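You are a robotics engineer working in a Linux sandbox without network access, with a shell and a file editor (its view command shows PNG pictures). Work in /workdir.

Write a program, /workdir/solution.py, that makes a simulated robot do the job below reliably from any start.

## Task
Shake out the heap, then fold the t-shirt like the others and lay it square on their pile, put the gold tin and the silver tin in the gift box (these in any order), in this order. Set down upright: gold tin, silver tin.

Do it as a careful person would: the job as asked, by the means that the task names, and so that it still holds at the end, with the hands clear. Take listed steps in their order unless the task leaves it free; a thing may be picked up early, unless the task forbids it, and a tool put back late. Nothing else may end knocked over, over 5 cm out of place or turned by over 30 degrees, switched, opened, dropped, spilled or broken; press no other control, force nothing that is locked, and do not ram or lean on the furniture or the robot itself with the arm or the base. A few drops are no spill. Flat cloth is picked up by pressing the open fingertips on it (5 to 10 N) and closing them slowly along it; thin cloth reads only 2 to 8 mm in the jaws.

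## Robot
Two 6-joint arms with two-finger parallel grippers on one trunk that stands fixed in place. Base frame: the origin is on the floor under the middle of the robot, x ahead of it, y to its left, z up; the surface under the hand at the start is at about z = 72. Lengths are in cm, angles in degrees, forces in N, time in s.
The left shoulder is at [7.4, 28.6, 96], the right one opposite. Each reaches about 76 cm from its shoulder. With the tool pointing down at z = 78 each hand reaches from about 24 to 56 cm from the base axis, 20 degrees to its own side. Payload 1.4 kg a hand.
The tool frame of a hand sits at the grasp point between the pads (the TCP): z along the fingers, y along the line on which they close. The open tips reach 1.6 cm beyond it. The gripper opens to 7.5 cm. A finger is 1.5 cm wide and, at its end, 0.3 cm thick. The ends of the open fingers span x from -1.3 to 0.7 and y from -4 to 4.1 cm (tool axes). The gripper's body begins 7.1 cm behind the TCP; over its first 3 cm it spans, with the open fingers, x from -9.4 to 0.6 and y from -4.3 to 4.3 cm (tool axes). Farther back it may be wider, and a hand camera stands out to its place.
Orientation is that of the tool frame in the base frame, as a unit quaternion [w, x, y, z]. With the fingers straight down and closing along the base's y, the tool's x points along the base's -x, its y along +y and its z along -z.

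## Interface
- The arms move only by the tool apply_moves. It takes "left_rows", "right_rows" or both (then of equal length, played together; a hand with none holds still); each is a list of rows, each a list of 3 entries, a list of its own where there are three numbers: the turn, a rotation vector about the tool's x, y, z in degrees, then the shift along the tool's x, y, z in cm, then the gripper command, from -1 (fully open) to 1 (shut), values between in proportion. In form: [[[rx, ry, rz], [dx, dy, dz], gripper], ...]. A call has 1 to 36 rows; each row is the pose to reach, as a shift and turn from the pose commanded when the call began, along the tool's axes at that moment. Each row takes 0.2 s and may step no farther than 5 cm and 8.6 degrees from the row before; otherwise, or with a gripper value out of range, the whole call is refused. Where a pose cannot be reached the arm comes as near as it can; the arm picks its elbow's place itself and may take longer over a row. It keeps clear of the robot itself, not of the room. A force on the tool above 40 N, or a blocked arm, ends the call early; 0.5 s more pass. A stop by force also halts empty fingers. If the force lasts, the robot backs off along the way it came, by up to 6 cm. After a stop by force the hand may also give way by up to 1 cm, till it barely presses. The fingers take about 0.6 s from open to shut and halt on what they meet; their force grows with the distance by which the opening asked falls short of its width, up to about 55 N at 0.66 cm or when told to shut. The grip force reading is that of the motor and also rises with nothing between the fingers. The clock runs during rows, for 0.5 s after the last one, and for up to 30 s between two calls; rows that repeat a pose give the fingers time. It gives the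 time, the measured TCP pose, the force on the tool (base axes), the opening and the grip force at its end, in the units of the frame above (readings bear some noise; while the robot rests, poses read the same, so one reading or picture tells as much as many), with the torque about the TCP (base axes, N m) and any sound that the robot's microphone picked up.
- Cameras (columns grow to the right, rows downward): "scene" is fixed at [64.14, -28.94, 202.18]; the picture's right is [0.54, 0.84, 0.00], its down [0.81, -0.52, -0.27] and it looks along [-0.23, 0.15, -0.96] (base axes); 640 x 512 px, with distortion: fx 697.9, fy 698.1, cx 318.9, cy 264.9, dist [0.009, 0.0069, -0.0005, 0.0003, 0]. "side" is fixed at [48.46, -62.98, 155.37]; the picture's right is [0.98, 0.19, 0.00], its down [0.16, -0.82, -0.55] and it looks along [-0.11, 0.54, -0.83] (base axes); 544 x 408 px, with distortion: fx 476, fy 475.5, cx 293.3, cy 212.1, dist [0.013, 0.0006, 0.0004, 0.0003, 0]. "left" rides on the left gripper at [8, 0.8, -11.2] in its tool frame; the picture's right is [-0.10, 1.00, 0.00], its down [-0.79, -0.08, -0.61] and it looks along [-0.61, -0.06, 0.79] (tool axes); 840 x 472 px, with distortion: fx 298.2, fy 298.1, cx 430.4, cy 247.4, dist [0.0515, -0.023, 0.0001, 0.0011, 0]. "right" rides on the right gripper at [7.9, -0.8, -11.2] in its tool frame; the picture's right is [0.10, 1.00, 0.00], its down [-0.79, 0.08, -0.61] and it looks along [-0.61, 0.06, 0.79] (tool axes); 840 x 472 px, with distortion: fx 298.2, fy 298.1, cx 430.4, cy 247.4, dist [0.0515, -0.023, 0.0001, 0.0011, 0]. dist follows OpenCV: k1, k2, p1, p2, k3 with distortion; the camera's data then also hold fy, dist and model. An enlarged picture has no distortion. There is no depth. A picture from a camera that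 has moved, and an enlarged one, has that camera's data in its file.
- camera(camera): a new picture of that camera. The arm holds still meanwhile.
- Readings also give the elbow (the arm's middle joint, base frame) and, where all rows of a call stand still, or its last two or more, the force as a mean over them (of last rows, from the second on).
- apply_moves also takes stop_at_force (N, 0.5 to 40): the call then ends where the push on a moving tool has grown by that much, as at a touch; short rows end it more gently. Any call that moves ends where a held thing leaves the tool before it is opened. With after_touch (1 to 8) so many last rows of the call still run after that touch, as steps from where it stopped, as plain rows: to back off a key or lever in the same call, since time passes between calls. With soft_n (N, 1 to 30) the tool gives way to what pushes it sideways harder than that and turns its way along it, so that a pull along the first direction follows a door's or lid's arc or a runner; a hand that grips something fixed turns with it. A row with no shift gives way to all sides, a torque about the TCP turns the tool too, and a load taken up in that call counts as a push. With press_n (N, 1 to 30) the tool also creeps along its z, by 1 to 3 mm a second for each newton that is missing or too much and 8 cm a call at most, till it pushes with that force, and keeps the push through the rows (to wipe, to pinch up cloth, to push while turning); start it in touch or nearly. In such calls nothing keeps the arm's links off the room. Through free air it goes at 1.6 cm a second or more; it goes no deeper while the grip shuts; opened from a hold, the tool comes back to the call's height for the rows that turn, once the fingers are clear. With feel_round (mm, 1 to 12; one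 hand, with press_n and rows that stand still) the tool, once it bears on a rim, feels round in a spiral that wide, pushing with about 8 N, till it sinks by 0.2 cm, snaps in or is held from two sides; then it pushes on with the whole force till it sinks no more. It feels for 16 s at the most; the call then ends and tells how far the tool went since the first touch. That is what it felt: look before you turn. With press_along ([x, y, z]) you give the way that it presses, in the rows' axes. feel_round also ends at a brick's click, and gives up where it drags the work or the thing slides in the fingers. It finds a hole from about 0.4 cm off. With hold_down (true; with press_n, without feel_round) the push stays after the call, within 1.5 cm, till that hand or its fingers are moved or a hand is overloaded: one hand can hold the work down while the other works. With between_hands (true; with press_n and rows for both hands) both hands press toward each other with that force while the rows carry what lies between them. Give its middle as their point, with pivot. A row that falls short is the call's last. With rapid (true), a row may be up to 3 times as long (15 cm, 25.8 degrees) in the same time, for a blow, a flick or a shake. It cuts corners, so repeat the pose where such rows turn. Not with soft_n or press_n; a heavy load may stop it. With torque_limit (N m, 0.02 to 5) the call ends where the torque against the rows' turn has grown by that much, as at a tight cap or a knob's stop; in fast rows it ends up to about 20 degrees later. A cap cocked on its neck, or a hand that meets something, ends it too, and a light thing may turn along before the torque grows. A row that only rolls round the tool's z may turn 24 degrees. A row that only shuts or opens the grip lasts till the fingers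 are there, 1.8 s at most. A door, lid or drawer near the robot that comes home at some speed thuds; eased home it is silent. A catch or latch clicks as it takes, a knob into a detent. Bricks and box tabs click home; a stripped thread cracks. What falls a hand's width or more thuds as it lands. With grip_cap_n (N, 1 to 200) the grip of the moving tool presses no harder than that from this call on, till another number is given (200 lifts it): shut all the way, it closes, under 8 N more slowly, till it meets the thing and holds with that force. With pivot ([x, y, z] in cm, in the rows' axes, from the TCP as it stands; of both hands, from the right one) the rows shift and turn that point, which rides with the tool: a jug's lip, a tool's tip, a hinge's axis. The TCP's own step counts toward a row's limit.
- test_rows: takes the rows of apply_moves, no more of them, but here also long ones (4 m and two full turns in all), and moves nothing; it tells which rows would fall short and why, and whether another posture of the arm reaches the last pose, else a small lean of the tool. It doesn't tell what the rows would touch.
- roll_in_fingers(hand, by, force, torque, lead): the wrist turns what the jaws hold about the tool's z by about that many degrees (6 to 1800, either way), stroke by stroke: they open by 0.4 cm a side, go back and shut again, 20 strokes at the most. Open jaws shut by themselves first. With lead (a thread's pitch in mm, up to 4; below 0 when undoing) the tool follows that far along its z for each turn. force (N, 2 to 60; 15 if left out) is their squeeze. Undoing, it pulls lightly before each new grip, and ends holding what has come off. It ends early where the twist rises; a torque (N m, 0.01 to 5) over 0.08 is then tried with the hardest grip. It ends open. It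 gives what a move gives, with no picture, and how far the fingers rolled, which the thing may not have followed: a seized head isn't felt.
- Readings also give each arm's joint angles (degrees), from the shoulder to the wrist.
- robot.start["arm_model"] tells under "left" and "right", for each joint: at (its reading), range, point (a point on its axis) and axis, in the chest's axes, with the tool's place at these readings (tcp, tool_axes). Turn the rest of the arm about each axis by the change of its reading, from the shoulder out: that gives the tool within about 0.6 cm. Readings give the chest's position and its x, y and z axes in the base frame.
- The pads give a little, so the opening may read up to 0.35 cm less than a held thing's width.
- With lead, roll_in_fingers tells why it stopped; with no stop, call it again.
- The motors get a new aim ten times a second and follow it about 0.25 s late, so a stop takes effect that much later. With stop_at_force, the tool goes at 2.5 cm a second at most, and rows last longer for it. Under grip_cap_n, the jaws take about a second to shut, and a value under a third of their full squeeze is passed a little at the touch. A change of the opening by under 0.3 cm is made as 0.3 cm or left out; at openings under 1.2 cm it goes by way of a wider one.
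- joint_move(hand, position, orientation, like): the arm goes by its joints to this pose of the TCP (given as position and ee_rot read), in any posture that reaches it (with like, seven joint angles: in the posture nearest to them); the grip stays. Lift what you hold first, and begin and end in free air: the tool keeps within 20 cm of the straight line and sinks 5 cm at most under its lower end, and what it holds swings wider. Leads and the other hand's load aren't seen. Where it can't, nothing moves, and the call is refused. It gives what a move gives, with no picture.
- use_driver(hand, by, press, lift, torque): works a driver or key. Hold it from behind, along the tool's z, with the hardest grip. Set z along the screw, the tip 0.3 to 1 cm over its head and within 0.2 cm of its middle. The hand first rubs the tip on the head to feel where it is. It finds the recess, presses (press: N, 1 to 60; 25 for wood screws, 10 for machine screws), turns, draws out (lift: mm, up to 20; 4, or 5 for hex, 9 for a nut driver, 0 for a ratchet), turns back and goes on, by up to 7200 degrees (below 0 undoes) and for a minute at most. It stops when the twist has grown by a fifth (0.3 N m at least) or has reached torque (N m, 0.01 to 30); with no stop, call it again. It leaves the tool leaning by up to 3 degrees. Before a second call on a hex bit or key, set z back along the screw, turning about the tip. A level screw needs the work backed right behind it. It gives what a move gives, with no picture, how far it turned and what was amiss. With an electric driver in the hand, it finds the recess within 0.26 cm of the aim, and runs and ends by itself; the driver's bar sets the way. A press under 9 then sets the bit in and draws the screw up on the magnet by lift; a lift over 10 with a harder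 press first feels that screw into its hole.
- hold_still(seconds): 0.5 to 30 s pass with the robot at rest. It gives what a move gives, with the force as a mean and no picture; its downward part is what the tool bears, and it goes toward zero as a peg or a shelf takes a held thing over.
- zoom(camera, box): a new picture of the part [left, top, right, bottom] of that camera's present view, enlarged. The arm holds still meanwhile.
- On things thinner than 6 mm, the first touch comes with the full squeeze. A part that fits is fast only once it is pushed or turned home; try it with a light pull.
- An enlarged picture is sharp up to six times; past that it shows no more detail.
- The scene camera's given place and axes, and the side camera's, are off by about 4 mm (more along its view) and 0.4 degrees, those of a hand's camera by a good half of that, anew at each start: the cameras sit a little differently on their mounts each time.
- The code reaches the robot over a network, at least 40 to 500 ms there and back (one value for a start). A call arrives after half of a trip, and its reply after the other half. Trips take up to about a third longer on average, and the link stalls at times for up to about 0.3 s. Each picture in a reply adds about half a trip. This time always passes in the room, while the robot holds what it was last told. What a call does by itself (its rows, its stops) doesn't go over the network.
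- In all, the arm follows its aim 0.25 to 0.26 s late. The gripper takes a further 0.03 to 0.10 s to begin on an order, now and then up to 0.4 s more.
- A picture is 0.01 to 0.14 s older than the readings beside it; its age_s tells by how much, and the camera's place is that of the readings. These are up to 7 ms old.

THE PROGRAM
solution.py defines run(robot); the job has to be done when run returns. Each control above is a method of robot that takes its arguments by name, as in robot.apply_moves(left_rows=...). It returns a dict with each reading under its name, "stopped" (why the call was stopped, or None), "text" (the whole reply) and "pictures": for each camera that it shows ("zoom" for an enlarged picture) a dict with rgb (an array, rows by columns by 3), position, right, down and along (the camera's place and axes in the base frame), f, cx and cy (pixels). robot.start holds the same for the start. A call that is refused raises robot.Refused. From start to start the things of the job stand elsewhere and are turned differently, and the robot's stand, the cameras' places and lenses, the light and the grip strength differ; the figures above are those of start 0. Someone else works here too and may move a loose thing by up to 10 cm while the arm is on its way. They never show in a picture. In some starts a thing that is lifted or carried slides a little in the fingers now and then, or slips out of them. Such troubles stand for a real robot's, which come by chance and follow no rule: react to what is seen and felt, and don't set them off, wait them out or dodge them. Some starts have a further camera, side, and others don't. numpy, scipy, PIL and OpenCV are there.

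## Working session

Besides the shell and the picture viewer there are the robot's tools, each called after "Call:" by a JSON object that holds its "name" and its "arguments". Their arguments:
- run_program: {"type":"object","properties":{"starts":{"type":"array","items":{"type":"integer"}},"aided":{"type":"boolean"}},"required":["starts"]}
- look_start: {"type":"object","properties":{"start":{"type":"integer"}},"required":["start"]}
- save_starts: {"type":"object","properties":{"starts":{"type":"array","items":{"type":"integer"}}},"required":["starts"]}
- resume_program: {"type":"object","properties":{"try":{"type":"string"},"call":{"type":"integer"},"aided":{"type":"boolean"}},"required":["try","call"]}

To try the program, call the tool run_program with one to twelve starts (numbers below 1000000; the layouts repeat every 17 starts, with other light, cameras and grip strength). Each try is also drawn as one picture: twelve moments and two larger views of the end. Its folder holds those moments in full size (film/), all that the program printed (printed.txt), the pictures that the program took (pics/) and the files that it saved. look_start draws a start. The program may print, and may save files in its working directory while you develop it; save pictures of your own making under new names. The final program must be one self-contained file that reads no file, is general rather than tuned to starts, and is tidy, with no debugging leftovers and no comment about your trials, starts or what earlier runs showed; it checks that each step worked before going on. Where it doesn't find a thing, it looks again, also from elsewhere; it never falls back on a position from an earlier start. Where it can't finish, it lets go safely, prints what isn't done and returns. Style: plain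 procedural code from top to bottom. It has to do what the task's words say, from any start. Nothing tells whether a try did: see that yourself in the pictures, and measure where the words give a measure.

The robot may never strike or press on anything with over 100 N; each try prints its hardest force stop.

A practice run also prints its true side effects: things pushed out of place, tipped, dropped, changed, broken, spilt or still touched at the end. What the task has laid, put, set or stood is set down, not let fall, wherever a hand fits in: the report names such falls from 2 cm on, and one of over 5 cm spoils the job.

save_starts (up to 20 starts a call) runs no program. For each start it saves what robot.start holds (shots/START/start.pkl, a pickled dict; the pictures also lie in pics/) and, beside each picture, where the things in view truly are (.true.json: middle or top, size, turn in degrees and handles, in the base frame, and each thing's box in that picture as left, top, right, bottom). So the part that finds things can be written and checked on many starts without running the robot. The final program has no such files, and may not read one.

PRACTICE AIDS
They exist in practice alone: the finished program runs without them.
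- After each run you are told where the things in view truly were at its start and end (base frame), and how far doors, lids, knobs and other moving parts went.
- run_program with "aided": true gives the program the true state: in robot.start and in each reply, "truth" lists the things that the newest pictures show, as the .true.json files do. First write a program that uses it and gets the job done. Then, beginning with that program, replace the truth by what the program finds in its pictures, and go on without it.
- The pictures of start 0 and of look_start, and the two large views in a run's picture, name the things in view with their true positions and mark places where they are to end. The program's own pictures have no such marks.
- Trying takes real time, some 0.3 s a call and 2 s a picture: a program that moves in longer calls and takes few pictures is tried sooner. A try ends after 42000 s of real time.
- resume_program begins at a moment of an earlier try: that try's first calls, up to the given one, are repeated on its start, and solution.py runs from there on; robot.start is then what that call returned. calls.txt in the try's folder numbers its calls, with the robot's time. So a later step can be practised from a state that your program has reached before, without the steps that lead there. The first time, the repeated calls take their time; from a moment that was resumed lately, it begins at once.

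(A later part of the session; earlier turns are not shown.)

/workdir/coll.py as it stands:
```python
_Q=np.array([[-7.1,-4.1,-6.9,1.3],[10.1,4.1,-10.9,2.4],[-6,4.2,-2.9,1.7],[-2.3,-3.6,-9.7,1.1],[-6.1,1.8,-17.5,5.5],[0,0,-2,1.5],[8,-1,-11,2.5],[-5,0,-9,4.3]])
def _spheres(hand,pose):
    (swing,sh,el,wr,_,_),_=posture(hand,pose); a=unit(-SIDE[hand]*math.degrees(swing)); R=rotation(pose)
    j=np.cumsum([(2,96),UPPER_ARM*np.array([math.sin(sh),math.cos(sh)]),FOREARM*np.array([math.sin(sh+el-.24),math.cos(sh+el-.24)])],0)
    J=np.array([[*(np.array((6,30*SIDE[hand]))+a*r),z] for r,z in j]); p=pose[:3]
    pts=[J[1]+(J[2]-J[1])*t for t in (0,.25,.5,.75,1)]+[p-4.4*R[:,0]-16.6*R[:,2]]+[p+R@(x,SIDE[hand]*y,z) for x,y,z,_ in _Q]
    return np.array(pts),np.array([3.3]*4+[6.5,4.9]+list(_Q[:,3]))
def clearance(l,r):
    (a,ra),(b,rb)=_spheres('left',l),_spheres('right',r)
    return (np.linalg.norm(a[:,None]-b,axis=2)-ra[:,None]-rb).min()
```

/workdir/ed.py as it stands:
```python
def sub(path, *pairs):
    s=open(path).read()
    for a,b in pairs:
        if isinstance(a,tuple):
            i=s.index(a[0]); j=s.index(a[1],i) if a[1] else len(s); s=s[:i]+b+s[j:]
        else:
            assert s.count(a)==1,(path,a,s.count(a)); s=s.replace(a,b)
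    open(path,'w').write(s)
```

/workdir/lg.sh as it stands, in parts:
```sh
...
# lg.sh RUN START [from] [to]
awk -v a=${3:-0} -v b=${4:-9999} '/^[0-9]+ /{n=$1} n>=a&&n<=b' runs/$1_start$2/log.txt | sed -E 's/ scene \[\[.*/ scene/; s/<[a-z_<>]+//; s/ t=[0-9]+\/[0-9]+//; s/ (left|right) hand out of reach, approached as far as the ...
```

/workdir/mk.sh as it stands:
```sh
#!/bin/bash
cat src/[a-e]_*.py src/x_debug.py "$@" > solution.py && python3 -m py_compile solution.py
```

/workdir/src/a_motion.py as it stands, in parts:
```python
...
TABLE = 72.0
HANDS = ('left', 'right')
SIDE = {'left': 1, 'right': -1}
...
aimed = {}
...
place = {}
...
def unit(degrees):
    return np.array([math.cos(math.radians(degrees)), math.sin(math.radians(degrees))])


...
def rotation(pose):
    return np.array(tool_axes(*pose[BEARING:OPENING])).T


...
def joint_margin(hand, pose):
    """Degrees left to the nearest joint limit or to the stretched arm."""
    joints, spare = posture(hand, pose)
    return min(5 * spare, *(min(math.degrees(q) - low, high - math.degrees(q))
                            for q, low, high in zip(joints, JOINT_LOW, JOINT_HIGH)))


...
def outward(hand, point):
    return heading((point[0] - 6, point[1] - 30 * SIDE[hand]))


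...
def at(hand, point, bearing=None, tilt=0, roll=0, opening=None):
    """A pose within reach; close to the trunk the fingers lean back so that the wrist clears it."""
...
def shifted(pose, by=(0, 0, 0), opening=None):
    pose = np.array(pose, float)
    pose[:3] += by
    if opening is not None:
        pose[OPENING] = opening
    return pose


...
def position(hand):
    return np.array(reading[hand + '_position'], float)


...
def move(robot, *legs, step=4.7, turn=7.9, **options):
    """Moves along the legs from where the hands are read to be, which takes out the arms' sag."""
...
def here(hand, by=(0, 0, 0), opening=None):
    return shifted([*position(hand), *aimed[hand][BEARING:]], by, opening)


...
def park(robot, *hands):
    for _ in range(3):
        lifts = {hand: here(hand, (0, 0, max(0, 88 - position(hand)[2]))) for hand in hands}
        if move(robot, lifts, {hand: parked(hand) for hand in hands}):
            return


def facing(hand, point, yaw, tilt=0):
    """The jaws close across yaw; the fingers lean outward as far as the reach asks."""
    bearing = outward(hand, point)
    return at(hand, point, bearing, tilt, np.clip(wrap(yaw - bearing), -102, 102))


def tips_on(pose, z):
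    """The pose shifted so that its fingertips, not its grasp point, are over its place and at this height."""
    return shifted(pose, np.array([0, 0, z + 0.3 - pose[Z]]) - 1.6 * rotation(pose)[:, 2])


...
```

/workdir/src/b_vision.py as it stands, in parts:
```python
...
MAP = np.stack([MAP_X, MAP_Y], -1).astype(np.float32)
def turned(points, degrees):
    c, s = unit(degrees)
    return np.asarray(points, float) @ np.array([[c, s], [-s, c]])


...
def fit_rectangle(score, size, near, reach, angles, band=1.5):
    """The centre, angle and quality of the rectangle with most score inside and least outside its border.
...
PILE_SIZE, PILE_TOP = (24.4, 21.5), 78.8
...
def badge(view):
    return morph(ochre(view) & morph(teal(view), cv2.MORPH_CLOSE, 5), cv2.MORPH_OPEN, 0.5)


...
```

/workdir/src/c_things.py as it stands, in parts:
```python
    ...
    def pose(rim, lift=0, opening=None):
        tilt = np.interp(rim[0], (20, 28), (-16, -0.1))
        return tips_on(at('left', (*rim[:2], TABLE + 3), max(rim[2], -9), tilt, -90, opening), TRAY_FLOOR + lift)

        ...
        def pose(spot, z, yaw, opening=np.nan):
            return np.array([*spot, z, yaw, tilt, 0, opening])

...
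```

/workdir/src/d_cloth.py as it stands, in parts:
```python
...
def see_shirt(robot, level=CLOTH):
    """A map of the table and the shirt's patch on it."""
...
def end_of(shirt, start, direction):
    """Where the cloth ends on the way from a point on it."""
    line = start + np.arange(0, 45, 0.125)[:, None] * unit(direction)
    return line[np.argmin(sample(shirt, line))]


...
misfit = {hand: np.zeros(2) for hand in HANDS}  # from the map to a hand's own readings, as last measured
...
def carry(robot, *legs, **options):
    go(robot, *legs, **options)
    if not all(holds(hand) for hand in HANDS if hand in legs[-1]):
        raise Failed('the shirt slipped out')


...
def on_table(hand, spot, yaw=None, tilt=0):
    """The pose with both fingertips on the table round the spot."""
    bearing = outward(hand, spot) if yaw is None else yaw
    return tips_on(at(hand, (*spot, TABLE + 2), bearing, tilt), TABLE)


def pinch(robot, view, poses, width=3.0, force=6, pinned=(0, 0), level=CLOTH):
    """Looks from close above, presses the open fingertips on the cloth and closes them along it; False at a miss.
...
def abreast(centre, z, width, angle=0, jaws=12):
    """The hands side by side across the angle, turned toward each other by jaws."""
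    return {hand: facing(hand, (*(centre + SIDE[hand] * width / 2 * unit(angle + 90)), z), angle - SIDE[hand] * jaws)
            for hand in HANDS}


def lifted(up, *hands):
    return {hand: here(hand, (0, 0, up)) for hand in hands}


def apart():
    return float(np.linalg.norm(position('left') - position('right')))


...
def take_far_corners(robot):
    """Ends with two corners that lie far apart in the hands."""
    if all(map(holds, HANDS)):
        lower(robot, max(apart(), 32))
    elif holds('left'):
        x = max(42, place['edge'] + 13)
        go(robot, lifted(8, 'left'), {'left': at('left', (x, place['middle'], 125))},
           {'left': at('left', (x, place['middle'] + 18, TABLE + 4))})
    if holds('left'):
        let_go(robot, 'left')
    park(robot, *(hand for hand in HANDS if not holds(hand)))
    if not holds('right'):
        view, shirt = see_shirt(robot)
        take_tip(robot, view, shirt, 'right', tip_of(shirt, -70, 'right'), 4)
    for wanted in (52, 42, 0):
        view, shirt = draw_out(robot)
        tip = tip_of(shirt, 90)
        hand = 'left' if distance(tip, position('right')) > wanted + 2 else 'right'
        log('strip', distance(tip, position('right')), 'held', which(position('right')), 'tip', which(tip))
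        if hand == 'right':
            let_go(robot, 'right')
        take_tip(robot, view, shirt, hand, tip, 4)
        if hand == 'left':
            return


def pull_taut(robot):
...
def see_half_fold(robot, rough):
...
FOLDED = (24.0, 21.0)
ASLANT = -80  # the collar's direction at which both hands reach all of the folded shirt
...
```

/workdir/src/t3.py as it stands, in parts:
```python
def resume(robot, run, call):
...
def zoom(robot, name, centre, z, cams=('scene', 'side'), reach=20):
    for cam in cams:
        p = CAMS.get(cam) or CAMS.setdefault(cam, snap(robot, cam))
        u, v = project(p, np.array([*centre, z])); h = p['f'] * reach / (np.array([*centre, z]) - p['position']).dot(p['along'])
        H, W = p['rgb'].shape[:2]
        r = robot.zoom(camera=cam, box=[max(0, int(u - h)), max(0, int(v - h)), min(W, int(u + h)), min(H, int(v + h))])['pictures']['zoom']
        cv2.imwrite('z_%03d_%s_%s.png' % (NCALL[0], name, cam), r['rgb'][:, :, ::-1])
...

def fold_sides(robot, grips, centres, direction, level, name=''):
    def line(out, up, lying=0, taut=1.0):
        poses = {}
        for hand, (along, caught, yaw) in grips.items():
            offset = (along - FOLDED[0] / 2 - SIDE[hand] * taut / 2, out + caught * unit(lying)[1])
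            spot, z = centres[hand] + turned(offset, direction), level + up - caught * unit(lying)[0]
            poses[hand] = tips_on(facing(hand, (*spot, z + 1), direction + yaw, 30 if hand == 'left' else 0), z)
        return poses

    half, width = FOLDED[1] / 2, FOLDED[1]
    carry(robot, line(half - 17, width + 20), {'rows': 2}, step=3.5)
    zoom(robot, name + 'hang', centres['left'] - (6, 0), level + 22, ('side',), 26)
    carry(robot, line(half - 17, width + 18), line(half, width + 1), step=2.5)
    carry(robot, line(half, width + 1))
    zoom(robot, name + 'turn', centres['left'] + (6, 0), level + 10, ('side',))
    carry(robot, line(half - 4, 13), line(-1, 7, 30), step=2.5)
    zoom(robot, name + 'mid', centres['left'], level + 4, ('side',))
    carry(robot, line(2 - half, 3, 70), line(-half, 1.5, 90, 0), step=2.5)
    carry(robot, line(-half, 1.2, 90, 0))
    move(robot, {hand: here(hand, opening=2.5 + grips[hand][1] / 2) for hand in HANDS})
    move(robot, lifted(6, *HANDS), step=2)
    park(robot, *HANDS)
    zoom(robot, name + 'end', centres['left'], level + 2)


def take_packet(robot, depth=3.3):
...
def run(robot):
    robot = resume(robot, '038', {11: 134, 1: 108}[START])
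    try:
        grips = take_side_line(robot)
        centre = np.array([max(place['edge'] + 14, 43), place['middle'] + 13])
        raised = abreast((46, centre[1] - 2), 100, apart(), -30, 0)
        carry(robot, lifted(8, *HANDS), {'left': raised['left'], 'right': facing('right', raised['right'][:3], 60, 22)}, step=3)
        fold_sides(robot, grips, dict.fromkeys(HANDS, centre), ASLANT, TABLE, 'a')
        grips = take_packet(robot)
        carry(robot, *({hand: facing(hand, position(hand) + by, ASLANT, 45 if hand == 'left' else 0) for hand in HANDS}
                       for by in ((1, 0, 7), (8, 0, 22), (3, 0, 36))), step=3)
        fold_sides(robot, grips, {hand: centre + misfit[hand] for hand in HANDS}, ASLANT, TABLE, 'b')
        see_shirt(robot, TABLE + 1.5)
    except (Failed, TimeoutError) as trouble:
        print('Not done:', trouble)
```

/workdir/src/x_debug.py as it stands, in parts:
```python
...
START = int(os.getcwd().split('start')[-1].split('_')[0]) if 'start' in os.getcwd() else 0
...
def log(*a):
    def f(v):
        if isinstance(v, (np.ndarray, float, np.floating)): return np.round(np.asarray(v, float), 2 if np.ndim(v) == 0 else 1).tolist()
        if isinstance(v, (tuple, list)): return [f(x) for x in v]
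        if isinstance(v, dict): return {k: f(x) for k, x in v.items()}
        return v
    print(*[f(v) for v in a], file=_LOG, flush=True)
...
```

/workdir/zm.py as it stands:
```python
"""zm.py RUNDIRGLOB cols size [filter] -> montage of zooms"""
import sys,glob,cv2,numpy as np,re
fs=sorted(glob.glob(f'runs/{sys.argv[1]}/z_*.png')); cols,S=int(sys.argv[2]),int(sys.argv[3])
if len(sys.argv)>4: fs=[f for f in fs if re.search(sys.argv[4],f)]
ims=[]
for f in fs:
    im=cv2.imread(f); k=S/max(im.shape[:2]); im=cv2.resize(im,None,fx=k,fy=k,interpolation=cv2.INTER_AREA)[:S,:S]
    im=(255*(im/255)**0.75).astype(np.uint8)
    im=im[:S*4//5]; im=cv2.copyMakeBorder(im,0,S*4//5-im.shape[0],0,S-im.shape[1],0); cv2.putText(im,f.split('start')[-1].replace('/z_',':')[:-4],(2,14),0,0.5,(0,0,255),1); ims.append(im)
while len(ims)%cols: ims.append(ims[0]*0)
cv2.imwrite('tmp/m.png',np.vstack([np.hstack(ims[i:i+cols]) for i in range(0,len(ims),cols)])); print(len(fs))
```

View /workdir/tmp/m.png

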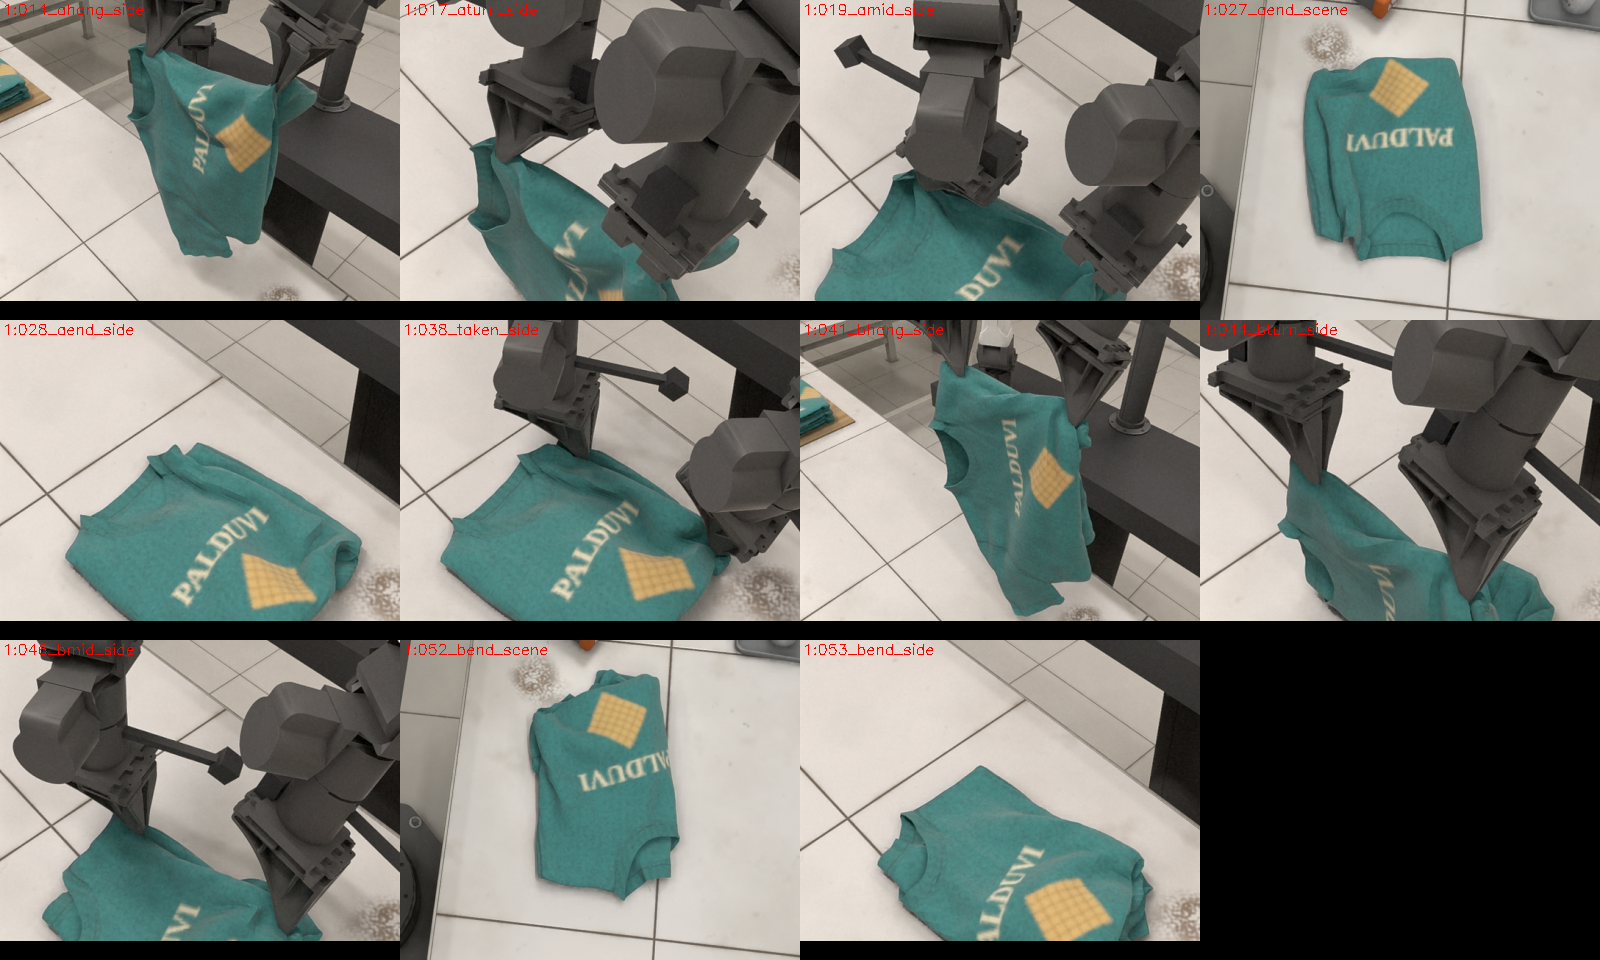

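```bash
cd /workdir
python3 - <<'E'
exec(open('/workdir/dev.py').read())
for th in (-10,0,10,20):
  for fx in (51,56):
    out=[]
    for fy in (-10,-4,2,8):
        F=np.array([fx,fy]); L=on_table('left',F+turned((-0.5,10),th),th-90,20)
        o=[]
        for t in (1,12,22):
            R=on_table('right',F+turned((-19,10),th),th,t); o.append('%.0f'%min(clearance(L,R),clearance(L,shifted(R,(0,0,10)))))
        out.append('y%d Lt%d c %s Rx%.0f'%(fy,L[4],'/'.join(o),R[0]))
    print(th,fx,' | '.join(out))
for c,d in (((44,-35),-90),((44,-36),-80),((40,-38),-80),((38,-38),-90),((38,-40),-80),((36,-40),-90),((38,-36),-100)):
    out=[]
    for o,up in ((-6.5,41),(10.5,22),(6,5),(-10.5,1.5)):
        P={}
        for h,al,yaw in (('left',2,90),('right',19,180)):
            s=np.array(c)+turned((al-12,o),d); z=PILE_TOP+up-(2.5 if up>5 and h=='right' else 0)
            if up<5 and h=='right': s=s+2.5*unit(d+90)
            P[h]=tips_on(facing(h,(*s,z+1),d+yaw,30 if h=='left' else 0),z)
        out.append('L t%d m%d R t%d m%d r%d c%.0f'%(P['left'][4],joint_margin('left',P['left']),P['right'][4],joint_margin('right',P['right']),d+180-P['right'][3],clearance(P['left'],P['right'])))
    print(c,d,' | '.join(out))
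E
```

```text
-10 51 y-10 Lt42 c 3/4/6 Rx33 | y-4 Lt20 c -3/-1/0 Rx33 | y2 Lt20 c -3/-3/-3 Rx33 | y8 Lt20 c 10/-3/-2 Rx33
-10 56 y-10 Lt82 c 6/7/9 Rx38 | y-4 Lt20 c -2/-3/-2 Rx38 | y2 Lt20 c -2/-2/-2 Rx38 | y8 Lt20 c 4/5/5 Rx37
0 51 y-10 Lt22 c 1/3/6 Rx31 | y-4 Lt20 c -0/2/3 Rx31 | y2 Lt20 c -1/-1/1 Rx31 | y8 Lt20 c 0/-0/-0 Rx31
0 56 y-10 Lt48 c 4/6/7 Rx36 | y-4 Lt36 c 2/4/6 Rx36 | y2 Lt24 c 1/1/2 Rx36 | y8 Lt20 c 0/0/0 Rx36
10 51 y-10 Lt20 c 1/5/7 Rx30 | y-4 Lt20 c 1/5/7 Rx30 | y2 Lt20 c -0/3/5 Rx30 | y8 Lt20 c 0/0/3 Rx30
10 56 y-10 Lt32 c 2/5/6 Rx35 | y-4 Lt22 c 1/4/6 Rx35 | y2 Lt20 c 1/3/4 Rx35 | y8 Lt20 c 1/2/2 Rx35
20 51 y-10 Lt20 c 1/5/7 Rx29 | y-4 Lt20 c 1/5/7 Rx29 | y2 Lt20 c 1/5/7 Rx29 | y8 Lt20 c 0/4/6 Rx29
20 56 y-10 Lt24 c 1/5/7 Rx34 | y-4 Lt20 c 1/5/7 Rx34 | y2 Lt20 c 1/5/7 Rx34 | y8 Lt20 c 3/3/6 Rx34
(44, -35) -90 L t82 m22 R t38 m12 r110 c8 | L t86 m22 R t16 m14 r103 c10 | L t62 m21 R t0 m21 r105 c11 | L t34 m20 R t0 m23 r111 c8
(44, -36) -80 L t82 m20 R t38 m12 r123 c8 | L t76 m21 R t18 m16 r112 c9 | L t56 m20 R t0 m21 r114 c11 | L t36 m18 R t0 m23 r124 c9
(40, -38) -80 L t82 m21 R t38 m11 r129 c7 | L t72 m20 R t14 m14 r116 c9 | L t54 m21 R t0 m21 r118 c11 | L t36 m18 R t0 m23 r130 c9
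(38, -38) -90 L t80 m20 R t40 m12 r120 c7 | L t78 m21 R t12 m14 r109 c10 | L t58 m22 R t0 m22 r111 c11 | L t32 m16 R t0 m24 r122 c8
(38, -40) -80 L t86 m23 R t38 m11 r133 c7 | L t74 m22 R t12 m12 r119 c9 | L t56 m21 R t0 m21 r122 c11 | L t40 m20 R t0 m24 r135 c9
(36, -40) -90 L t84 m23 R t40 m11 r125 c7 | L t80 m21 R t10 m12 r112 c10 | L t60 m22 R t0 m22 r115 c11 | L t36 m19 R t0 m25 r127 c9
(38, -36) -100 L t78 m20 R t42 m12 r105 c8 | L t84 m22 R t10 m12 r99 c10 | L t60 m22 R t0 m23 r100 c10 | L t30 m21 R t0 m25 r106 c7
```

```bash
cd /workdir && python3 - <<'E'
s=open('src/t3.py').read()
head=s[:s.index('def fold_sides')]
open('src/t3.py','w').write(head+'''GRIP = {'left': 3.0, 'right': 19.0}  # from the fold across the shirt
CAUGHT = 3.3


def take_side_line(robot):
    view, shirt, middle, angle = see_half_fold(robot, 20)
    mark = badge(view) & shirt
    foot = end_of(shirt, MAP[mark].mean(0) + turned((-3, FOLDED[1] / 2), angle), angle)
    for hand in HANDS:
        pinch(robot, view, {hand: on_table(hand, foot - GRIP[hand] * unit(angle), angle, 22 if hand == 'right' else 0)}, 7, 8)
    zoom(robot, 'taken', foot - 10 * unit(angle), TABLE + 2, ('side',))


def fold_sides(robot, centre, direction, level, name=''):
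    span = apart()
    def line(out, up, taut=0.7):
        poses = {}
        for hand in HANDS:
            spot = centre + turned((sum(GRIP.values()) / 2 - FOLDED[0] / 2 - SIDE[hand] * (16 + taut) / 2, out), direction) + misfit[hand] / 2
            poses[hand] = tips_on(facing(hand, (*spot, level + up + 1), direction + 180, 25 if hand == 'left' else 0), level + up)
        return poses

    carry(robot, line(-5, 38), {'rows': 2}, step=3.5)
    zoom(robot, name + 'hang', centre - (6, 0), level + 22, ('side',), 26)
    carry(robot, line(-5, 35), line(11, 22), step=2.5)
    zoom(robot, name + 'turn', centre + (6, 0), level + 10, ('side',))
    carry(robot, line(10, 12), line(5, 4.5), step=2.5)
    zoom(robot, name + 'mid', centre + (5, 0), level + 4, ('side',))
    carry(robot, line(-7, 3.5), step=2.5)
    carry(robot, line(-7, 2.2, 0))
    zoom(robot, name + 'down', centre, level + 4, ('side',))
    move(robot, {**{hand: shifted(pose, opening=5) for hand, pose in line(-12, 2.8, 0).items()}, 'rows': 4})
    move(robot, {hand: here(hand, (2, 0, 6)) for hand in HANDS}, step=2)
    park(robot, *HANDS)
    zoom(robot, name + 'end', centre, level + 2)


def run(robot):
    robot = resume(robot, '038', {11: 134, 1: 108}[START])
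    try:
        take_side_line(robot)
        centre = np.array([max(place['edge'] + 14, 45), -10])
        carry(robot, lifted(8, *HANDS), {hand: facing(hand, pose[:3], 60, 22) for hand, pose in abreast((46, -6), 100, apart(), -30, 0).items()}, step=3)
        fold_sides(robot, centre, -85, TABLE, 'a')
        view, shirt = see_shirt(robot, TABLE + 1.5)
        log('rect', centre, cv2.minAreaRect(MAP[shirt]), 'badge', MAP[badge(view) & shirt].mean(0))
    except (Failed, TimeoutError) as trouble:
        print('Not done:', trouble)
''')
E
./mk.sh src/t3.py
```

```text
(no output)
```

Call:
{"name": "resume_program", "arguments": {"try": "038_start1", "call": 108, "aided": true}}

```text
start 1: the program ran to its end; ended at 237 s after 8 calls; force stops 0; side effects: promo tee is still touched; picture: runs/041_start1/film.png
truly, at the start (base frame, cm): teal promo t-shirt middle [45.2, -38.9, 75.5], its own corners (two of the hem, then the upper outer ends) [[39.1, -41.4, 72.1], [44.2, -36.6, 72.1], [56.0, -39.9, 72.1], [47.5, -42.8, 72.1]], the middle of its top edge [46.7, -41.1, 79.6], 17% lying open; gold tin middle [34.0, 5.5, 75.3], turned -102.0 degrees; gift box top [46.5, -1.0, 72.8], turned -102.0 degrees; silver tin middle [32.5, -1.8, 75.3], turned -102.0 degrees; gift tray middle [40.6, 0.3, 72.5], turned -102.0 degrees; gift box middle [46.5, -1.0, 74.9], turned -102.0 degrees; barcode reader clear key middle [31.6, 28.8, 76.3], slid to -0.0 (shut 0.0, open 0.2); barcode reader middle [34.0, 29.0, 74.2], turned -30.0 degrees; barcode reader power key middle [33.0, 31.2, 76.3], slid to -0.0 (shut 0.0, open 0.2)
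truly, at the end (base frame, cm): teal promo t-shirt middle [50.3, -3.8, 72.8], its own corners (two of the hem, then the upper outer ends) [[43.3, -19.0, 72.2], [40.1, 9.0, 72.2], [38.5, 14.6, 72.4], [58.5, -29.2, 72.4]], the middle of its top edge [38.1, -10.2, 72.2], 50% lying open; gold tin middle [65.0, 35.8, 75.3], turned -94.0 degrees; gift box top [78.2, 31.1, 72.8], turned -94.0 degrees; silver tin middle [64.4, 28.4, 75.3], turned -94.0 degrees; gift tray middle [72.2, 31.6, 72.5], turned -94.0 degrees; barcode reader middle [34.0, 29.0, 74.2], turned -30.0 degrees; barcode reader clear key middle [31.6, 28.8, 76.3], slid to -0.0 (shut 0.0, open 0.2); barcode reader power key middle [33.0, 31.2, 76.3], slid to -0.0 (shut 0.0, open 0.2); gift box middle [78.2, 31.1, 74.9], turned -94.0 degrees; strawberry wafer pack middle [52.0, 43.5, 73.1], turned -86.0 degrees
truly, parts that move: barcode reader clear key slides from 0 (shut) to 2 (open) mm: -0 at the start, -0 to -0 on the way, -0 at the end; barcode reader power key slides from 0 (shut) to 2 (open) mm: -0 at the start, -0 to -0 on the way, -0 at the end
Not done: a move was cut short
```

```bash
cd /workdir; d=$(ls -dt runs/* | head -1); echo $d; grep "pinch.*w0\|^[a-zA-Z]\|TEXT .*row\|carry" $d/log.txt | sed -E 's/<[a-z_<>]+//; s/ t=[0-9]+\/[0-9]+//' | cut -c1-170; cat $d/printed.txt; python3 zm.py ${d#runs/} 4 400
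```

```text
runs/041_start1
HALF [60.2, -0.7] 17.15 35.25 [22.5, 25.0, 22.62]
misfit left [54.8, 7.8] [1.0, -1.5] 28.97
6 pinch l 55.3,6.1,76.3,17,20,0 e-0.1,-0.0,-0.4 1° F-1,-0,-0 w0.69
    TEXT  right hand out of reach, approached as far as the arm can: row 14 (row 14: the arm would meet the other arm; short by 3.3 cm and 4.0 degrees)
Not done: a move was cut shortTraceback (most recent call last):
  File "/workdir/zm.py", line 11, in <module>
    cv2.imwrite('tmp/m.png',np.vstack([np.hstack(ims[i:i+cols]) for i in range(0,len(ims),cols)])); print(len(fs))
                            ~~~~~~~~~^^^^^^^^^^^^^^^^^^^^^^^^^^^^^^^^^^^^^^^^^^^^^^^^^^^^^^^^^^^^
    return _nx.concatenate(arrs, 0, dtype=dtype, casting=casting)
           ~~~~~~~~~~~~~~~^^^^^^^^^^^^^^^^^^^^^^^^^^^^^^^^^^^^^^^
ValueError: need at least one array to concatenate
```

View /workdir/tmp/m.png

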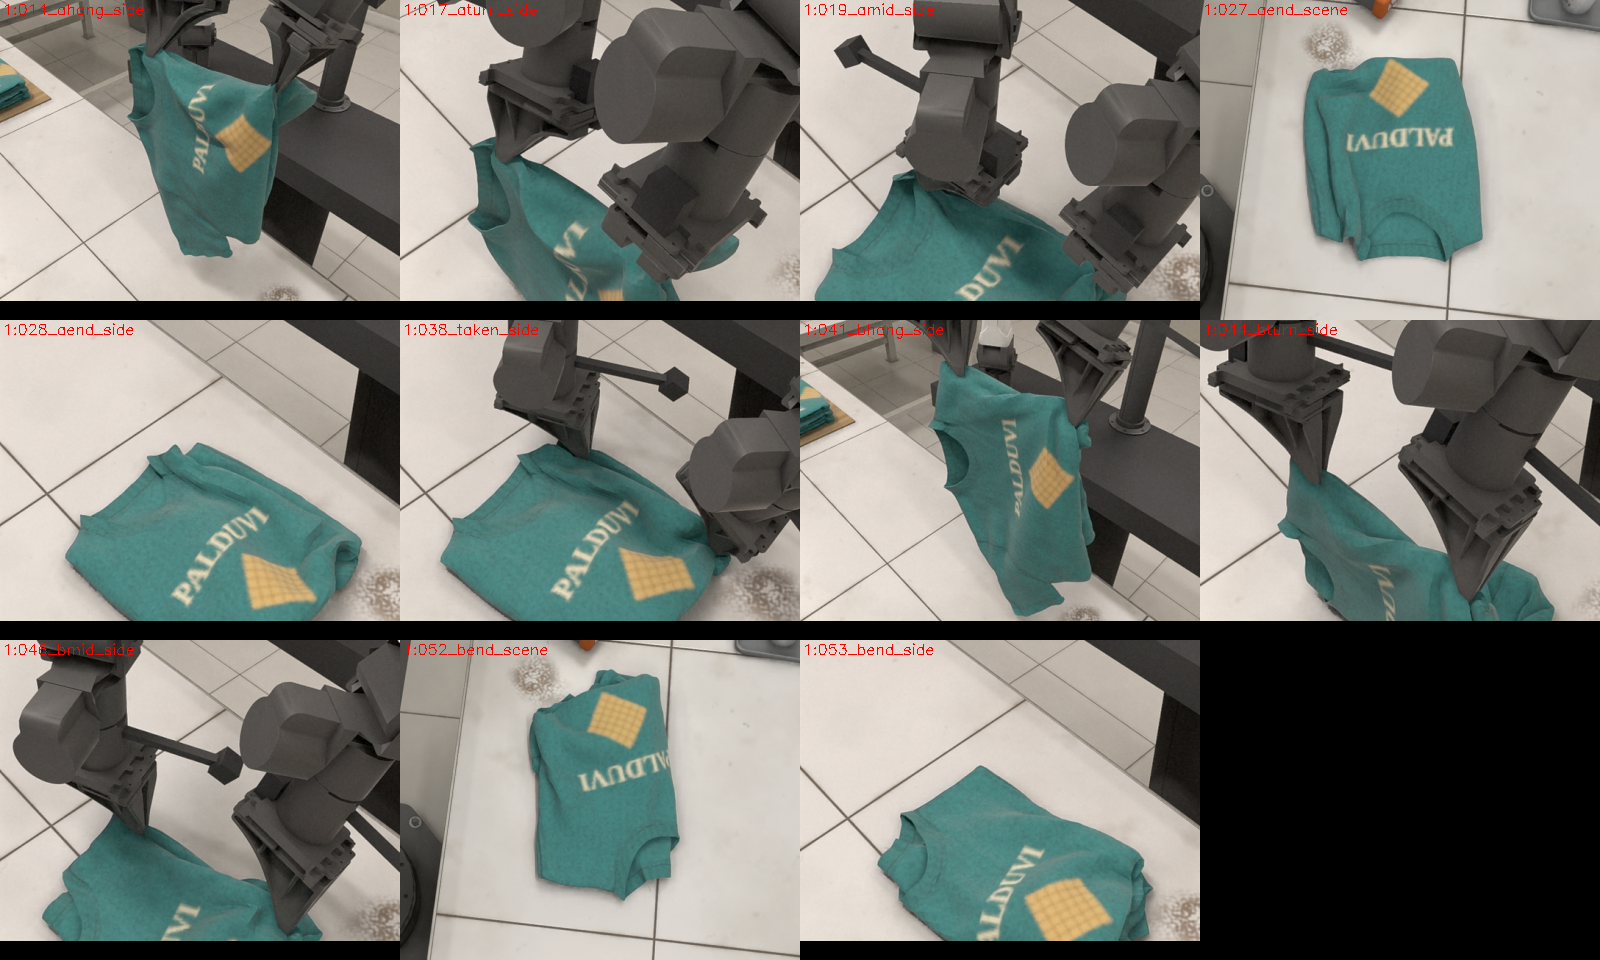

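```bash
cd /workdir && python3 - <<'E'
exec(open('/workdir/dev.py').read())
for th,F in ((17,(60,-2)),(14,(61,-13)),(20,(56,5))):
    F=np.array(F); s=F+turned((-3,10.5),th); R=on_table('right',F+turned((-19,10.5),th),th,22)
    L0=on_table('left',s,th); print('as pinched %.1f'%min(clearance(L0,shifted(R,(0,0,u))) for u in (0,5,10)),end=' ')
    for b,t,r in ((-45,30,30),(-60,30,45),(-70,35,55),(-70,25,45),(-60,40,45),(-80,35,60)):
        L=tips_on(at('left',(*s,TABLE+3),b,t,r),TABLE+1); print('|',b,L[4],r,'m%.0f'%joint_margin('left',L),['%.0f'%clearance(L,shifted(R,(0,0,u))) for u in (0,5,10)],end=' ')
    print()
E
cat > last.sh <<'E'
#!/bin/bash
cd /workdir; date; d=$(ls -dt runs/* | head -1); echo $d; grep "${1:-pinch.*w0}\|^[a-zA-Z]\|TEXT .*row" $d/log.txt | sed -E 's/<[a-z_<>]+//; s/ t=[0-9]+\/[0-9]+//' | cut -c1-170; python3 zm.py ${d#runs/} 4 400 2>/dev/null
E
chmod +x last.sh
```

```text
as pinched -2.3 | -45 30.0 30 m42 ['1', '5', '3'] | -60 30.0 45 m32 ['3', '5', '6'] | -70 35.0 55 m30 ['4', '6', '7'] | -70 25.0 45 m17 ['4', '6', '7'] | -60 40.0 45 m48 ['4', '7', '5'] | -80 35.0 60 m18 ['5', '7', '9'] 
as pinched -5.9 | -45 34.0 30 m21 ['1', '5', '3'] | -60 38.0 45 m20 ['3', '6', '5'] | -70 43.0 55 m17 ['4', '7', '7'] | -70 43.0 45 m18 ['6', '8', '7'] | -60 40.0 45 m23 ['3', '7', '5'] | -80 55.0 60 m16 ['8', '11', '10'] 
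as pinched -0.5 | -45 30.0 30 m73 ['2', '5', '3'] | -60 30.0 45 m61 ['3', '5', '6'] | -70 35.0 55 m57 ['5', '7', '8'] | -70 25.0 45 m47 ['5', '6', '8'] | -60 40.0 45 m58 ['5', '7', '6'] | -80 35.0 60 m44 ['6', '8', '10'] 
```

```bash
cd /workdir && python3 - <<'E'
from ed import sub
sub('src/t3.py',("""    zoom(robot, 'taken'""","""        if hand == 'left':
            tips = position(hand) + 1.6 * rotation(aimed[hand])[:, 2]
            carry(robot, {hand: tips_on(at(hand, (*tips[:2], TABLE + 4), -65, 32, 55), TABLE + 1.5)})
    zoom(robot, 'taken'"""))
E
./mk.sh src/t3.py
```

```text
(no output)
```

Call:
{"name": "resume_program", "arguments": {"try": "038_start1", "call": 108, "aided": true}}

```text
start 1: the program ran to its end; ended at 272 s after 30 calls; force stops 0; side effects: none; picture: runs/042_start1/film.png
truly, at the start (base frame, cm): teal promo t-shirt middle [45.2, -38.9, 75.5], its own corners (two of the hem, then the upper outer ends) [[39.1, -41.4, 72.1], [44.2, -36.6, 72.1], [56.0, -39.9, 72.1], [47.5, -42.8, 72.1]], the middle of its top edge [46.7, -41.1, 79.6], 17% lying open; gold tin middle [34.0, 5.5, 75.3], turned -102.0 degrees; gift box top [46.5, -1.0, 72.8], turned -102.0 degrees; silver tin middle [32.5, -1.8, 75.3], turned -102.0 degrees; gift tray middle [40.6, 0.3, 72.5], turned -102.0 degrees; gift box middle [46.5, -1.0, 74.9], turned -102.0 degrees; barcode reader clear key middle [31.6, 28.8, 76.3], slid to -0.0 (shut 0.0, open 0.2); barcode reader middle [34.0, 29.0, 74.2], turned -30.0 degrees; barcode reader power key middle [33.0, 31.2, 76.3], slid to -0.0 (shut 0.0, open 0.2)
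truly, at the end (base frame, cm): teal promo t-shirt middle [42.1, -10.9, 73.4], its own corners (two of the hem, then the upper outer ends) [[46.4, -21.6, 73.1], [42.8, -16.4, 73.5], [43.7, -15.7, 72.5], [35.4, -15.1, 72.1]], the middle of its top edge [46.7, -23.5, 73.0], 27% lying open; gold tin middle [65.0, 35.8, 75.3], turned -94.0 degrees; gift box top [78.2, 31.1, 72.8], turned -94.0 degrees; silver tin middle [64.4, 28.4, 75.3], turned -94.0 degrees; barcode reader power key middle [33.0, 31.2, 76.3], slid to -0.0 (shut 0.0, open 0.2); barcode reader clear key middle [31.6, 28.8, 76.3], slid to -0.0 (shut 0.0, open 0.2); barcode reader middle [34.0, 29.0, 74.2], turned -30.0 degrees; folded teal t-shirt middle [45.2, -72.7, 77.8], turned -89.0 degrees; folded teal t-shirt middle [45.9, -72.1, 75.7], turned -88.0 degrees; strawberry wafer pack middle [52.0, 43.5, 73.1], turned -86.0 degrees; folded teal t-shirt middle [45.0, -72.9, 73.6], turned -91.0 degrees; t-shirt board middle [45.2, -72.8, 72.3], turned -89.0 degrees
truly, parts that move: barcode reader clear key slides from 0 (shut) to 2 (open) mm: -0 at the start, -0 to -0 on the way, -0 at the end; barcode reader power key slides from 0 (shut) to 2 (open) mm: -0 at the start, -0 to -0 on the way, -0 at the end
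```

```bash
/workdir/last.sh "pinch.*w0\|carry"
```

```text
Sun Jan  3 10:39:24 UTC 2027
runs/042_start1
HALF [60.2, -0.7] 17.15 35.25 [22.5, 25.0, 22.62]
misfit left [54.8, 7.8] [1.0, -1.5] 28.26
6 pinch l 55.3,6.1,76.3,17,20,0 e-0.1,0.1,-0.3 1° F-4,1,0 w0.69
7 carry l 55.4,7.1,75.2,-65,32,55 e-0.0,-0.0,0.1 2° F-2,0,0 w0.69
misfit right [39.5, 3.1] [-0.5, -1.0] 17.09
11 pinch r 38.5,1.9,76.3,17,22,0 e-0.4,-0.6,-1.6 1° F2,0,-1 w0.73
14 carry l 50.5,1.9,100.0,-32,24,92 e0.1,-0.6,-1.6 2° F-1,1,-1 w0.66 | r 41.5,-13.9,100.0,24,22,36 e-0.1,0.4,-0.2 1° F-0,-1,-1 w0.73
15 carry l 39.1,-1.3,111.7,-43,29,102 e0.6,-0.2,0.4 2° F1,-2,0 w0.66 | r 39.7,-18.5,111.7,19,28,76 e0.2,0.2,0.1 2° F1,-0,-1 w0.73
17 carry l 55.0,-0.1,95.7,-32,27,102 e-1.0,0.2,0.8 1° F-4,2,-1 w0.66 | r 55.9,-17.0,95.8,15,18,80 e-0.4,-0.2,1.1 0° F-2,0,0 w0.73
19 carry l 49.1,-0.6,78.3,-35,25,102 e0.6,0.4,-0.4 2° F1,-1,1 w0.66 | r 50.4,-17.4,78.4,16,0,79 e0.7,-0.3,0.7 1° F1,0,0 w0.69
21 carry l 37.2,-1.6,77.3,-45,25,102 e-0.2,-0.1,-0.0 2° F2,0,-1 w0.66 | r 38.4,-18.4,77.4,20,0,75 e-0.2,-0.1,-0.9 0° F1,0,-0 w0.69
22 carry l 37.3,-1.9,76.0,-46,25,102 e0.0,0.1,0.9 1° F0,0,1 w0.66 | r 38.4,-18.1,76.1,20,0,75 e-0.2,-0.1,0.3 0° F-2,-1,1 w0.69
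rect [45.0, -10.0] [[42.46, -10.76], [20.16, 25.54], 13.24] badge [43.5, -1.7]
7
```

View /workdir/tmp/m.png

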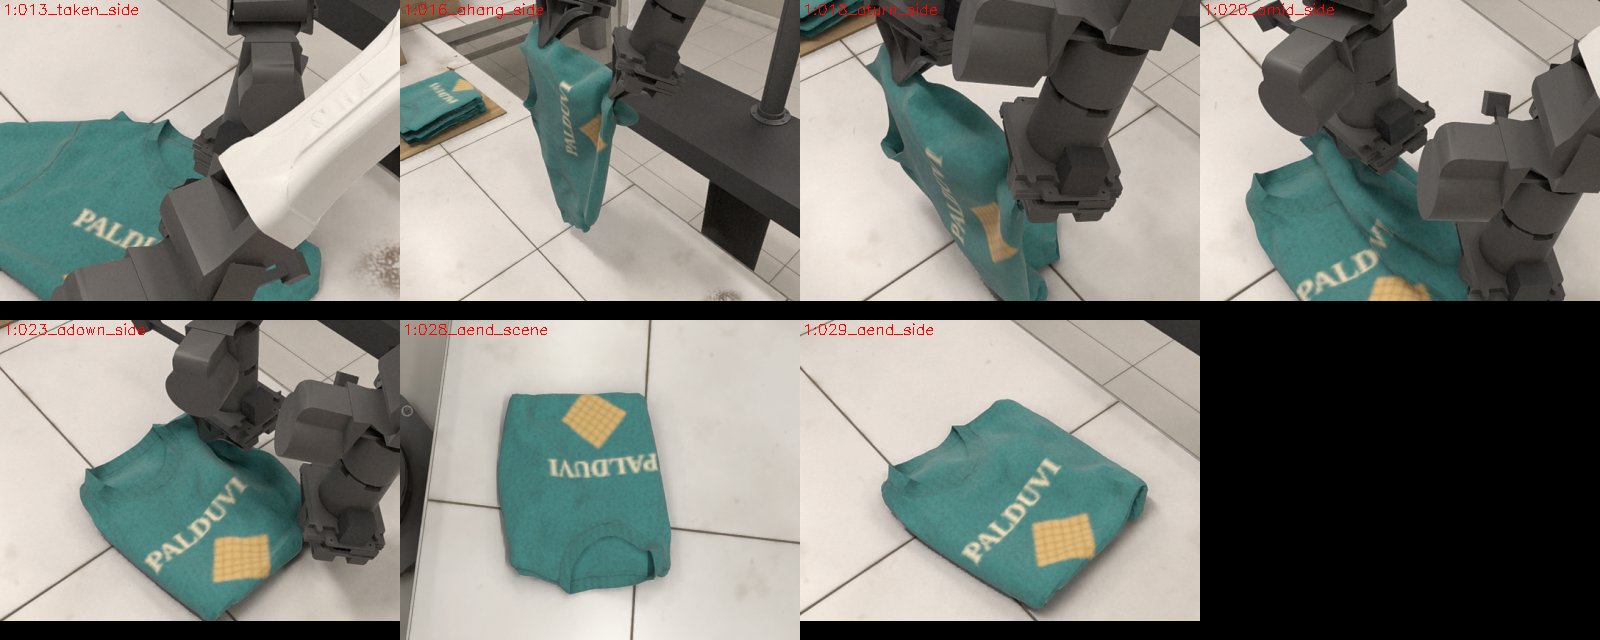

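```bash
cd /workdir
python3 - <<'E'
from ed import sub
sub('src/t3.py',("turned((-3, FOLDED[1] / 2), angle)","turned((-3, 9), angle)"),
("    def line(out, up, taut=0.7):","    def line(out, up, taut=0.7, more=0):"),
("/ 2, out), direction)","/ 2, out + more * (hand == 'left')), direction)"),
("line(-5, 38), {","line(-1, 39), {"),
("line(-5, 35), line(11, 22)","line(-1, 36), line(12.5, 24, more=1.5)"),
("line(10, 12), line(5, 4.5)","line(12, 13, more=1.5), line(6.5, 5)"),
("line(-7, 3.5)","line(-5.2, 3.5)"),("line(-7, 2.2, 0)","line(-5.2, 2.2, 0)"),("line(-12, 2.8, 0)","line(-10, 2.8, 0)"),
("def run(robot):",'''def take_packet(robot, depth=4.3):
    view, shirt = see_shirt(robot, TABLE + 1.5)
    centre, angle, _ = fit_rectangle(2.0 * shirt - 1, FOLDED, MAP[shirt].mean(0), 3, ASLANT + np.arange(-10, 11, 5))
    foot = end_of(shirt, centre + turned((0, -5), angle), angle + 180)
    log('packet', centre, angle, foot)
    for hand in ('right', 'left'):
        spot = end_of(shirt, foot + GRIP[hand] * unit(angle), angle - 90) + (depth - 3.25) * unit(angle + 90)
        pinch(robot, view, {hand: on_table(hand, spot, max(angle, outward(hand, spot) - 105), 30 if hand == 'left' else 0)},
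              6.5, 7, unit(angle + 90), TABLE + 1.5)


def run(robot):'''),
("def fold_sides(robot, centre, direction, level, name=''):","def fold_sides(robot, centre, direction, level, name='', yaw=180):"),
("direction + 180, 25","direction + yaw, 25"),
("""    except (Failed""","""        take_packet(robot)
        carry(robot, *({hand: facing(hand, position(hand) + by, -85, 35 if hand == 'left' else 0) for hand in HANDS}
                       for by in ((1, 0, 7), (8, 0, 22), (3, 0, 34))), step=3)
        fold_sides(robot, centre, -85, TABLE, 'b', 0)
        view, shirt = see_shirt(robot, TABLE + 1.5)
        log('rect', centre, cv2.minAreaRect(MAP[shirt]), 'badge', MAP[badge(view) & shirt].mean(0))
    except (Failed"""),
("    zoom(robot, 'taken', foot - 10 * unit(angle), TABLE + 2, ('side',))\n",""),
)
E
./mk.sh src/t3.py
```

```text
(no output)
```

Call:
{"name": "resume_program", "arguments": {"try": "038_start11", "call": 134, "aided": true}}

```text
start 11: the program ran to its end; ended at 326 s after 32 calls; force stops 0; side effects: none; picture: runs/043_start11/film.png
truly, at the start (base frame, cm): teal promo t-shirt middle [56.3, -47.1, 75.6], its own corners (two of the hem, then the upper outer ends) [[55.9, -54.5, 72.3], [54.2, -45.9, 74.0], [66.4, -45.6, 72.1], [48.6, -52.5, 72.1]], the middle of its top edge [61.1, -37.8, 72.3], 17% lying open; gold tin middle [42.8, -5.8, 75.3], turned -90.0 degrees; gift box top [56.3, -9.4, 72.8], turned -90.0 degrees; silver tin middle [42.8, -13.2, 75.3], turned -90.0 degrees; barcode reader clear key middle [41.6, 18.8, 76.3], slid to -0.0 (shut 0.0, open 0.2); barcode reader power key middle [43.0, 21.2, 76.3], slid to -0.0 (shut 0.0, open 0.2); barcode reader middle [44.0, 19.0, 74.2],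 turned -30.0 degrees; gift tray middle [50.3, -9.5, 72.5], turned -90.0 degrees; gift box middle [56.3, -9.4, 74.9], turned -90.0 degrees
truly, at the end (base frame, cm): teal promo t-shirt middle [48.7, -14.6, 74.5], its own corners (two of the hem, then the upper outer ends) [[50.1, -25.4, 73.0], [47.3, -18.2, 75.6], [47.5, -20.3, 73.0], [44.2, -18.2, 72.2]], the middle of its top edge [47.9, -24.0, 73.0], 17% lying open; gold tin middle [61.7, 16.4, 75.3], turned -92.0 degrees; gift box top [75.1, 12.1, 72.8], turned -92.0 degrees; silver tin middle [61.4, 9.0, 75.3], turned -93.0 degrees; barcode reader power key middle [43.0, 21.2, 76.3], slid to -0.0 (shut 0.0, open 0.2); barcode reader clear key middle [41.6, 18.8, 76.3], slid to -0.0 (shut 0.0, open 0.2); barcode reader middle [44.0, 19.0, 74.2], turned -30.0 degrees; folded teal t-shirt middle [56.9, -73.0, 75.7], turned -76.0 degrees; folded teal t-shirt middle [56.3, -74.2, 77.8], turned -77.0 degrees; folded teal t-shirt middle [56.5, -73.7, 73.6], turned -79.0 degrees; t-shirt board middle [56.3, -74.3, 72.3], turned -77.0 degrees
truly, parts that move: barcode reader clear key slides from 0 (shut) to 2 (open) mm: -0 at the start, -0 to -0 on the way, -0 at the end; barcode reader power key slides from 0 (shut) to 2 (open) mm: -0 at the start, -0 to -0 on the way, -0 at the end
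Not done: the shirt is not where it was seen
```

```bash
/workdir/last.sh
```

```text
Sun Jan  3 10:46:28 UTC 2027
runs/043_start11
HALF [60.9, -12.5] 13.94 35.48 [23.13, 23.5, 22.38]
misfit left [56.1, -4.6] [4.2, -0.2] 69.06
6 pinch l 59.2,-5.1,75.8,14,52,0 e0.0,1.0,-0.4 0° F-1,2,0 w0.03
    TEXT stopped in row 29 (left hand): the held thing left the tool; the commanded pose is now the measured one stopped in row 29 (left hand): the held thing left the to
misfit right [40.6, -8.4] [0.2, 0.8] 15.83
11 pinch r 40.2,-7.8,76.3,14,22,0 e-0.8,-0.5,-1.5 1° F-0,-0,-1 w0.65
rect [47.8, -10.0] [[49.37, -16.19], [20.46, 17.61], 67.11] badge [55.2, -11.5]
packet [45.8, -19.0] -93.0 [40.9, -15.9]
misfit right [41.0, -34.9] [-0.0, -0.0] -0.0
6
```

Call:
{"name": "resume_program", "arguments": {"try": "038_start1", "call": 108, "aided": true}}

```text
start 1: the program ran to its end; ended at 317 s after 54 calls; force stops 0; side effects: none; picture: runs/044_start1/film.png
truly, at the start (base frame, cm): teal promo t-shirt middle [45.2, -38.9, 75.5], its own corners (two of the hem, then the upper outer ends) [[39.1, -41.4, 72.1], [44.2, -36.6, 72.1], [56.0, -39.9, 72.1], [47.5, -42.8, 72.1]], the middle of its top edge [46.7, -41.1, 79.6], 17% lying open; gold tin middle [34.0, 5.5, 75.3], turned -102.0 degrees; gift box top [46.5, -1.0, 72.8], turned -102.0 degrees; silver tin middle [32.5, -1.8, 75.3], turned -102.0 degrees; gift tray middle [40.6, 0.3, 72.5], turned -102.0 degrees; gift box middle [46.5, -1.0, 74.9], turned -102.0 degrees; barcode reader clear key middle [31.6, 28.8, 76.3], slid to -0.0 (shut 0.0, open 0.2); barcode reader middle [34.0, 29.0, 74.2], turned -30.0 degrees; barcode reader power key middle [33.0, 31.2, 76.3], slid to -0.0 (shut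 0.0, open 0.2)
truly, at the end (base frame, cm): teal promo t-shirt middle [45.9, -9.0, 73.2], its own corners (two of the hem, then the upper outer ends) [[56.8, -20.0, 72.2], [44.9, -14.4, 73.3], [42.0, -13.6, 72.1], [50.0, -10.0, 72.1]], the middle of its top edge [45.7, -22.6, 72.2], 33% lying open; gold tin middle [65.0, 35.8, 75.3], turned -94.0 degrees; gift box top [78.2, 31.1, 72.8], turned -94.0 degrees; silver tin middle [64.4, 28.4, 75.3], turned -94.0 degrees; barcode reader power key middle [33.0, 31.2, 76.3], slid to -0.0 (shut 0.0, open 0.2); barcode reader clear key middle [31.6, 28.8, 76.3], slid to -0.0 (shut 0.0, open 0.2); barcode reader middle [34.0, 29.0, 74.2], turned -30.0 degrees; folded teal t-shirt middle [45.2, -72.7, 77.8], turned -89.0 degrees; folded teal t-shirt middle [45.9, -72.1, 75.7], turned -88.0 degrees; strawberry wafer pack middle [52.0, 43.5, 73.1], turned -86.0 degrees; folded teal t-shirt middle [45.0, -72.9, 73.6], turned -91.0 degrees; t-shirt board middle [45.2, -72.8, 72.3], turned -89.0 degrees
truly, parts that move: barcode reader clear key slides from 0 (shut) to 2 (open) mm: -0 at the start, -0 to -0 on the way, -0 at the end; barcode reader power key slides from 0 (shut) to 2 (open) mm: -0 at the start, -0 to -0 on the way, -0 at the end
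```

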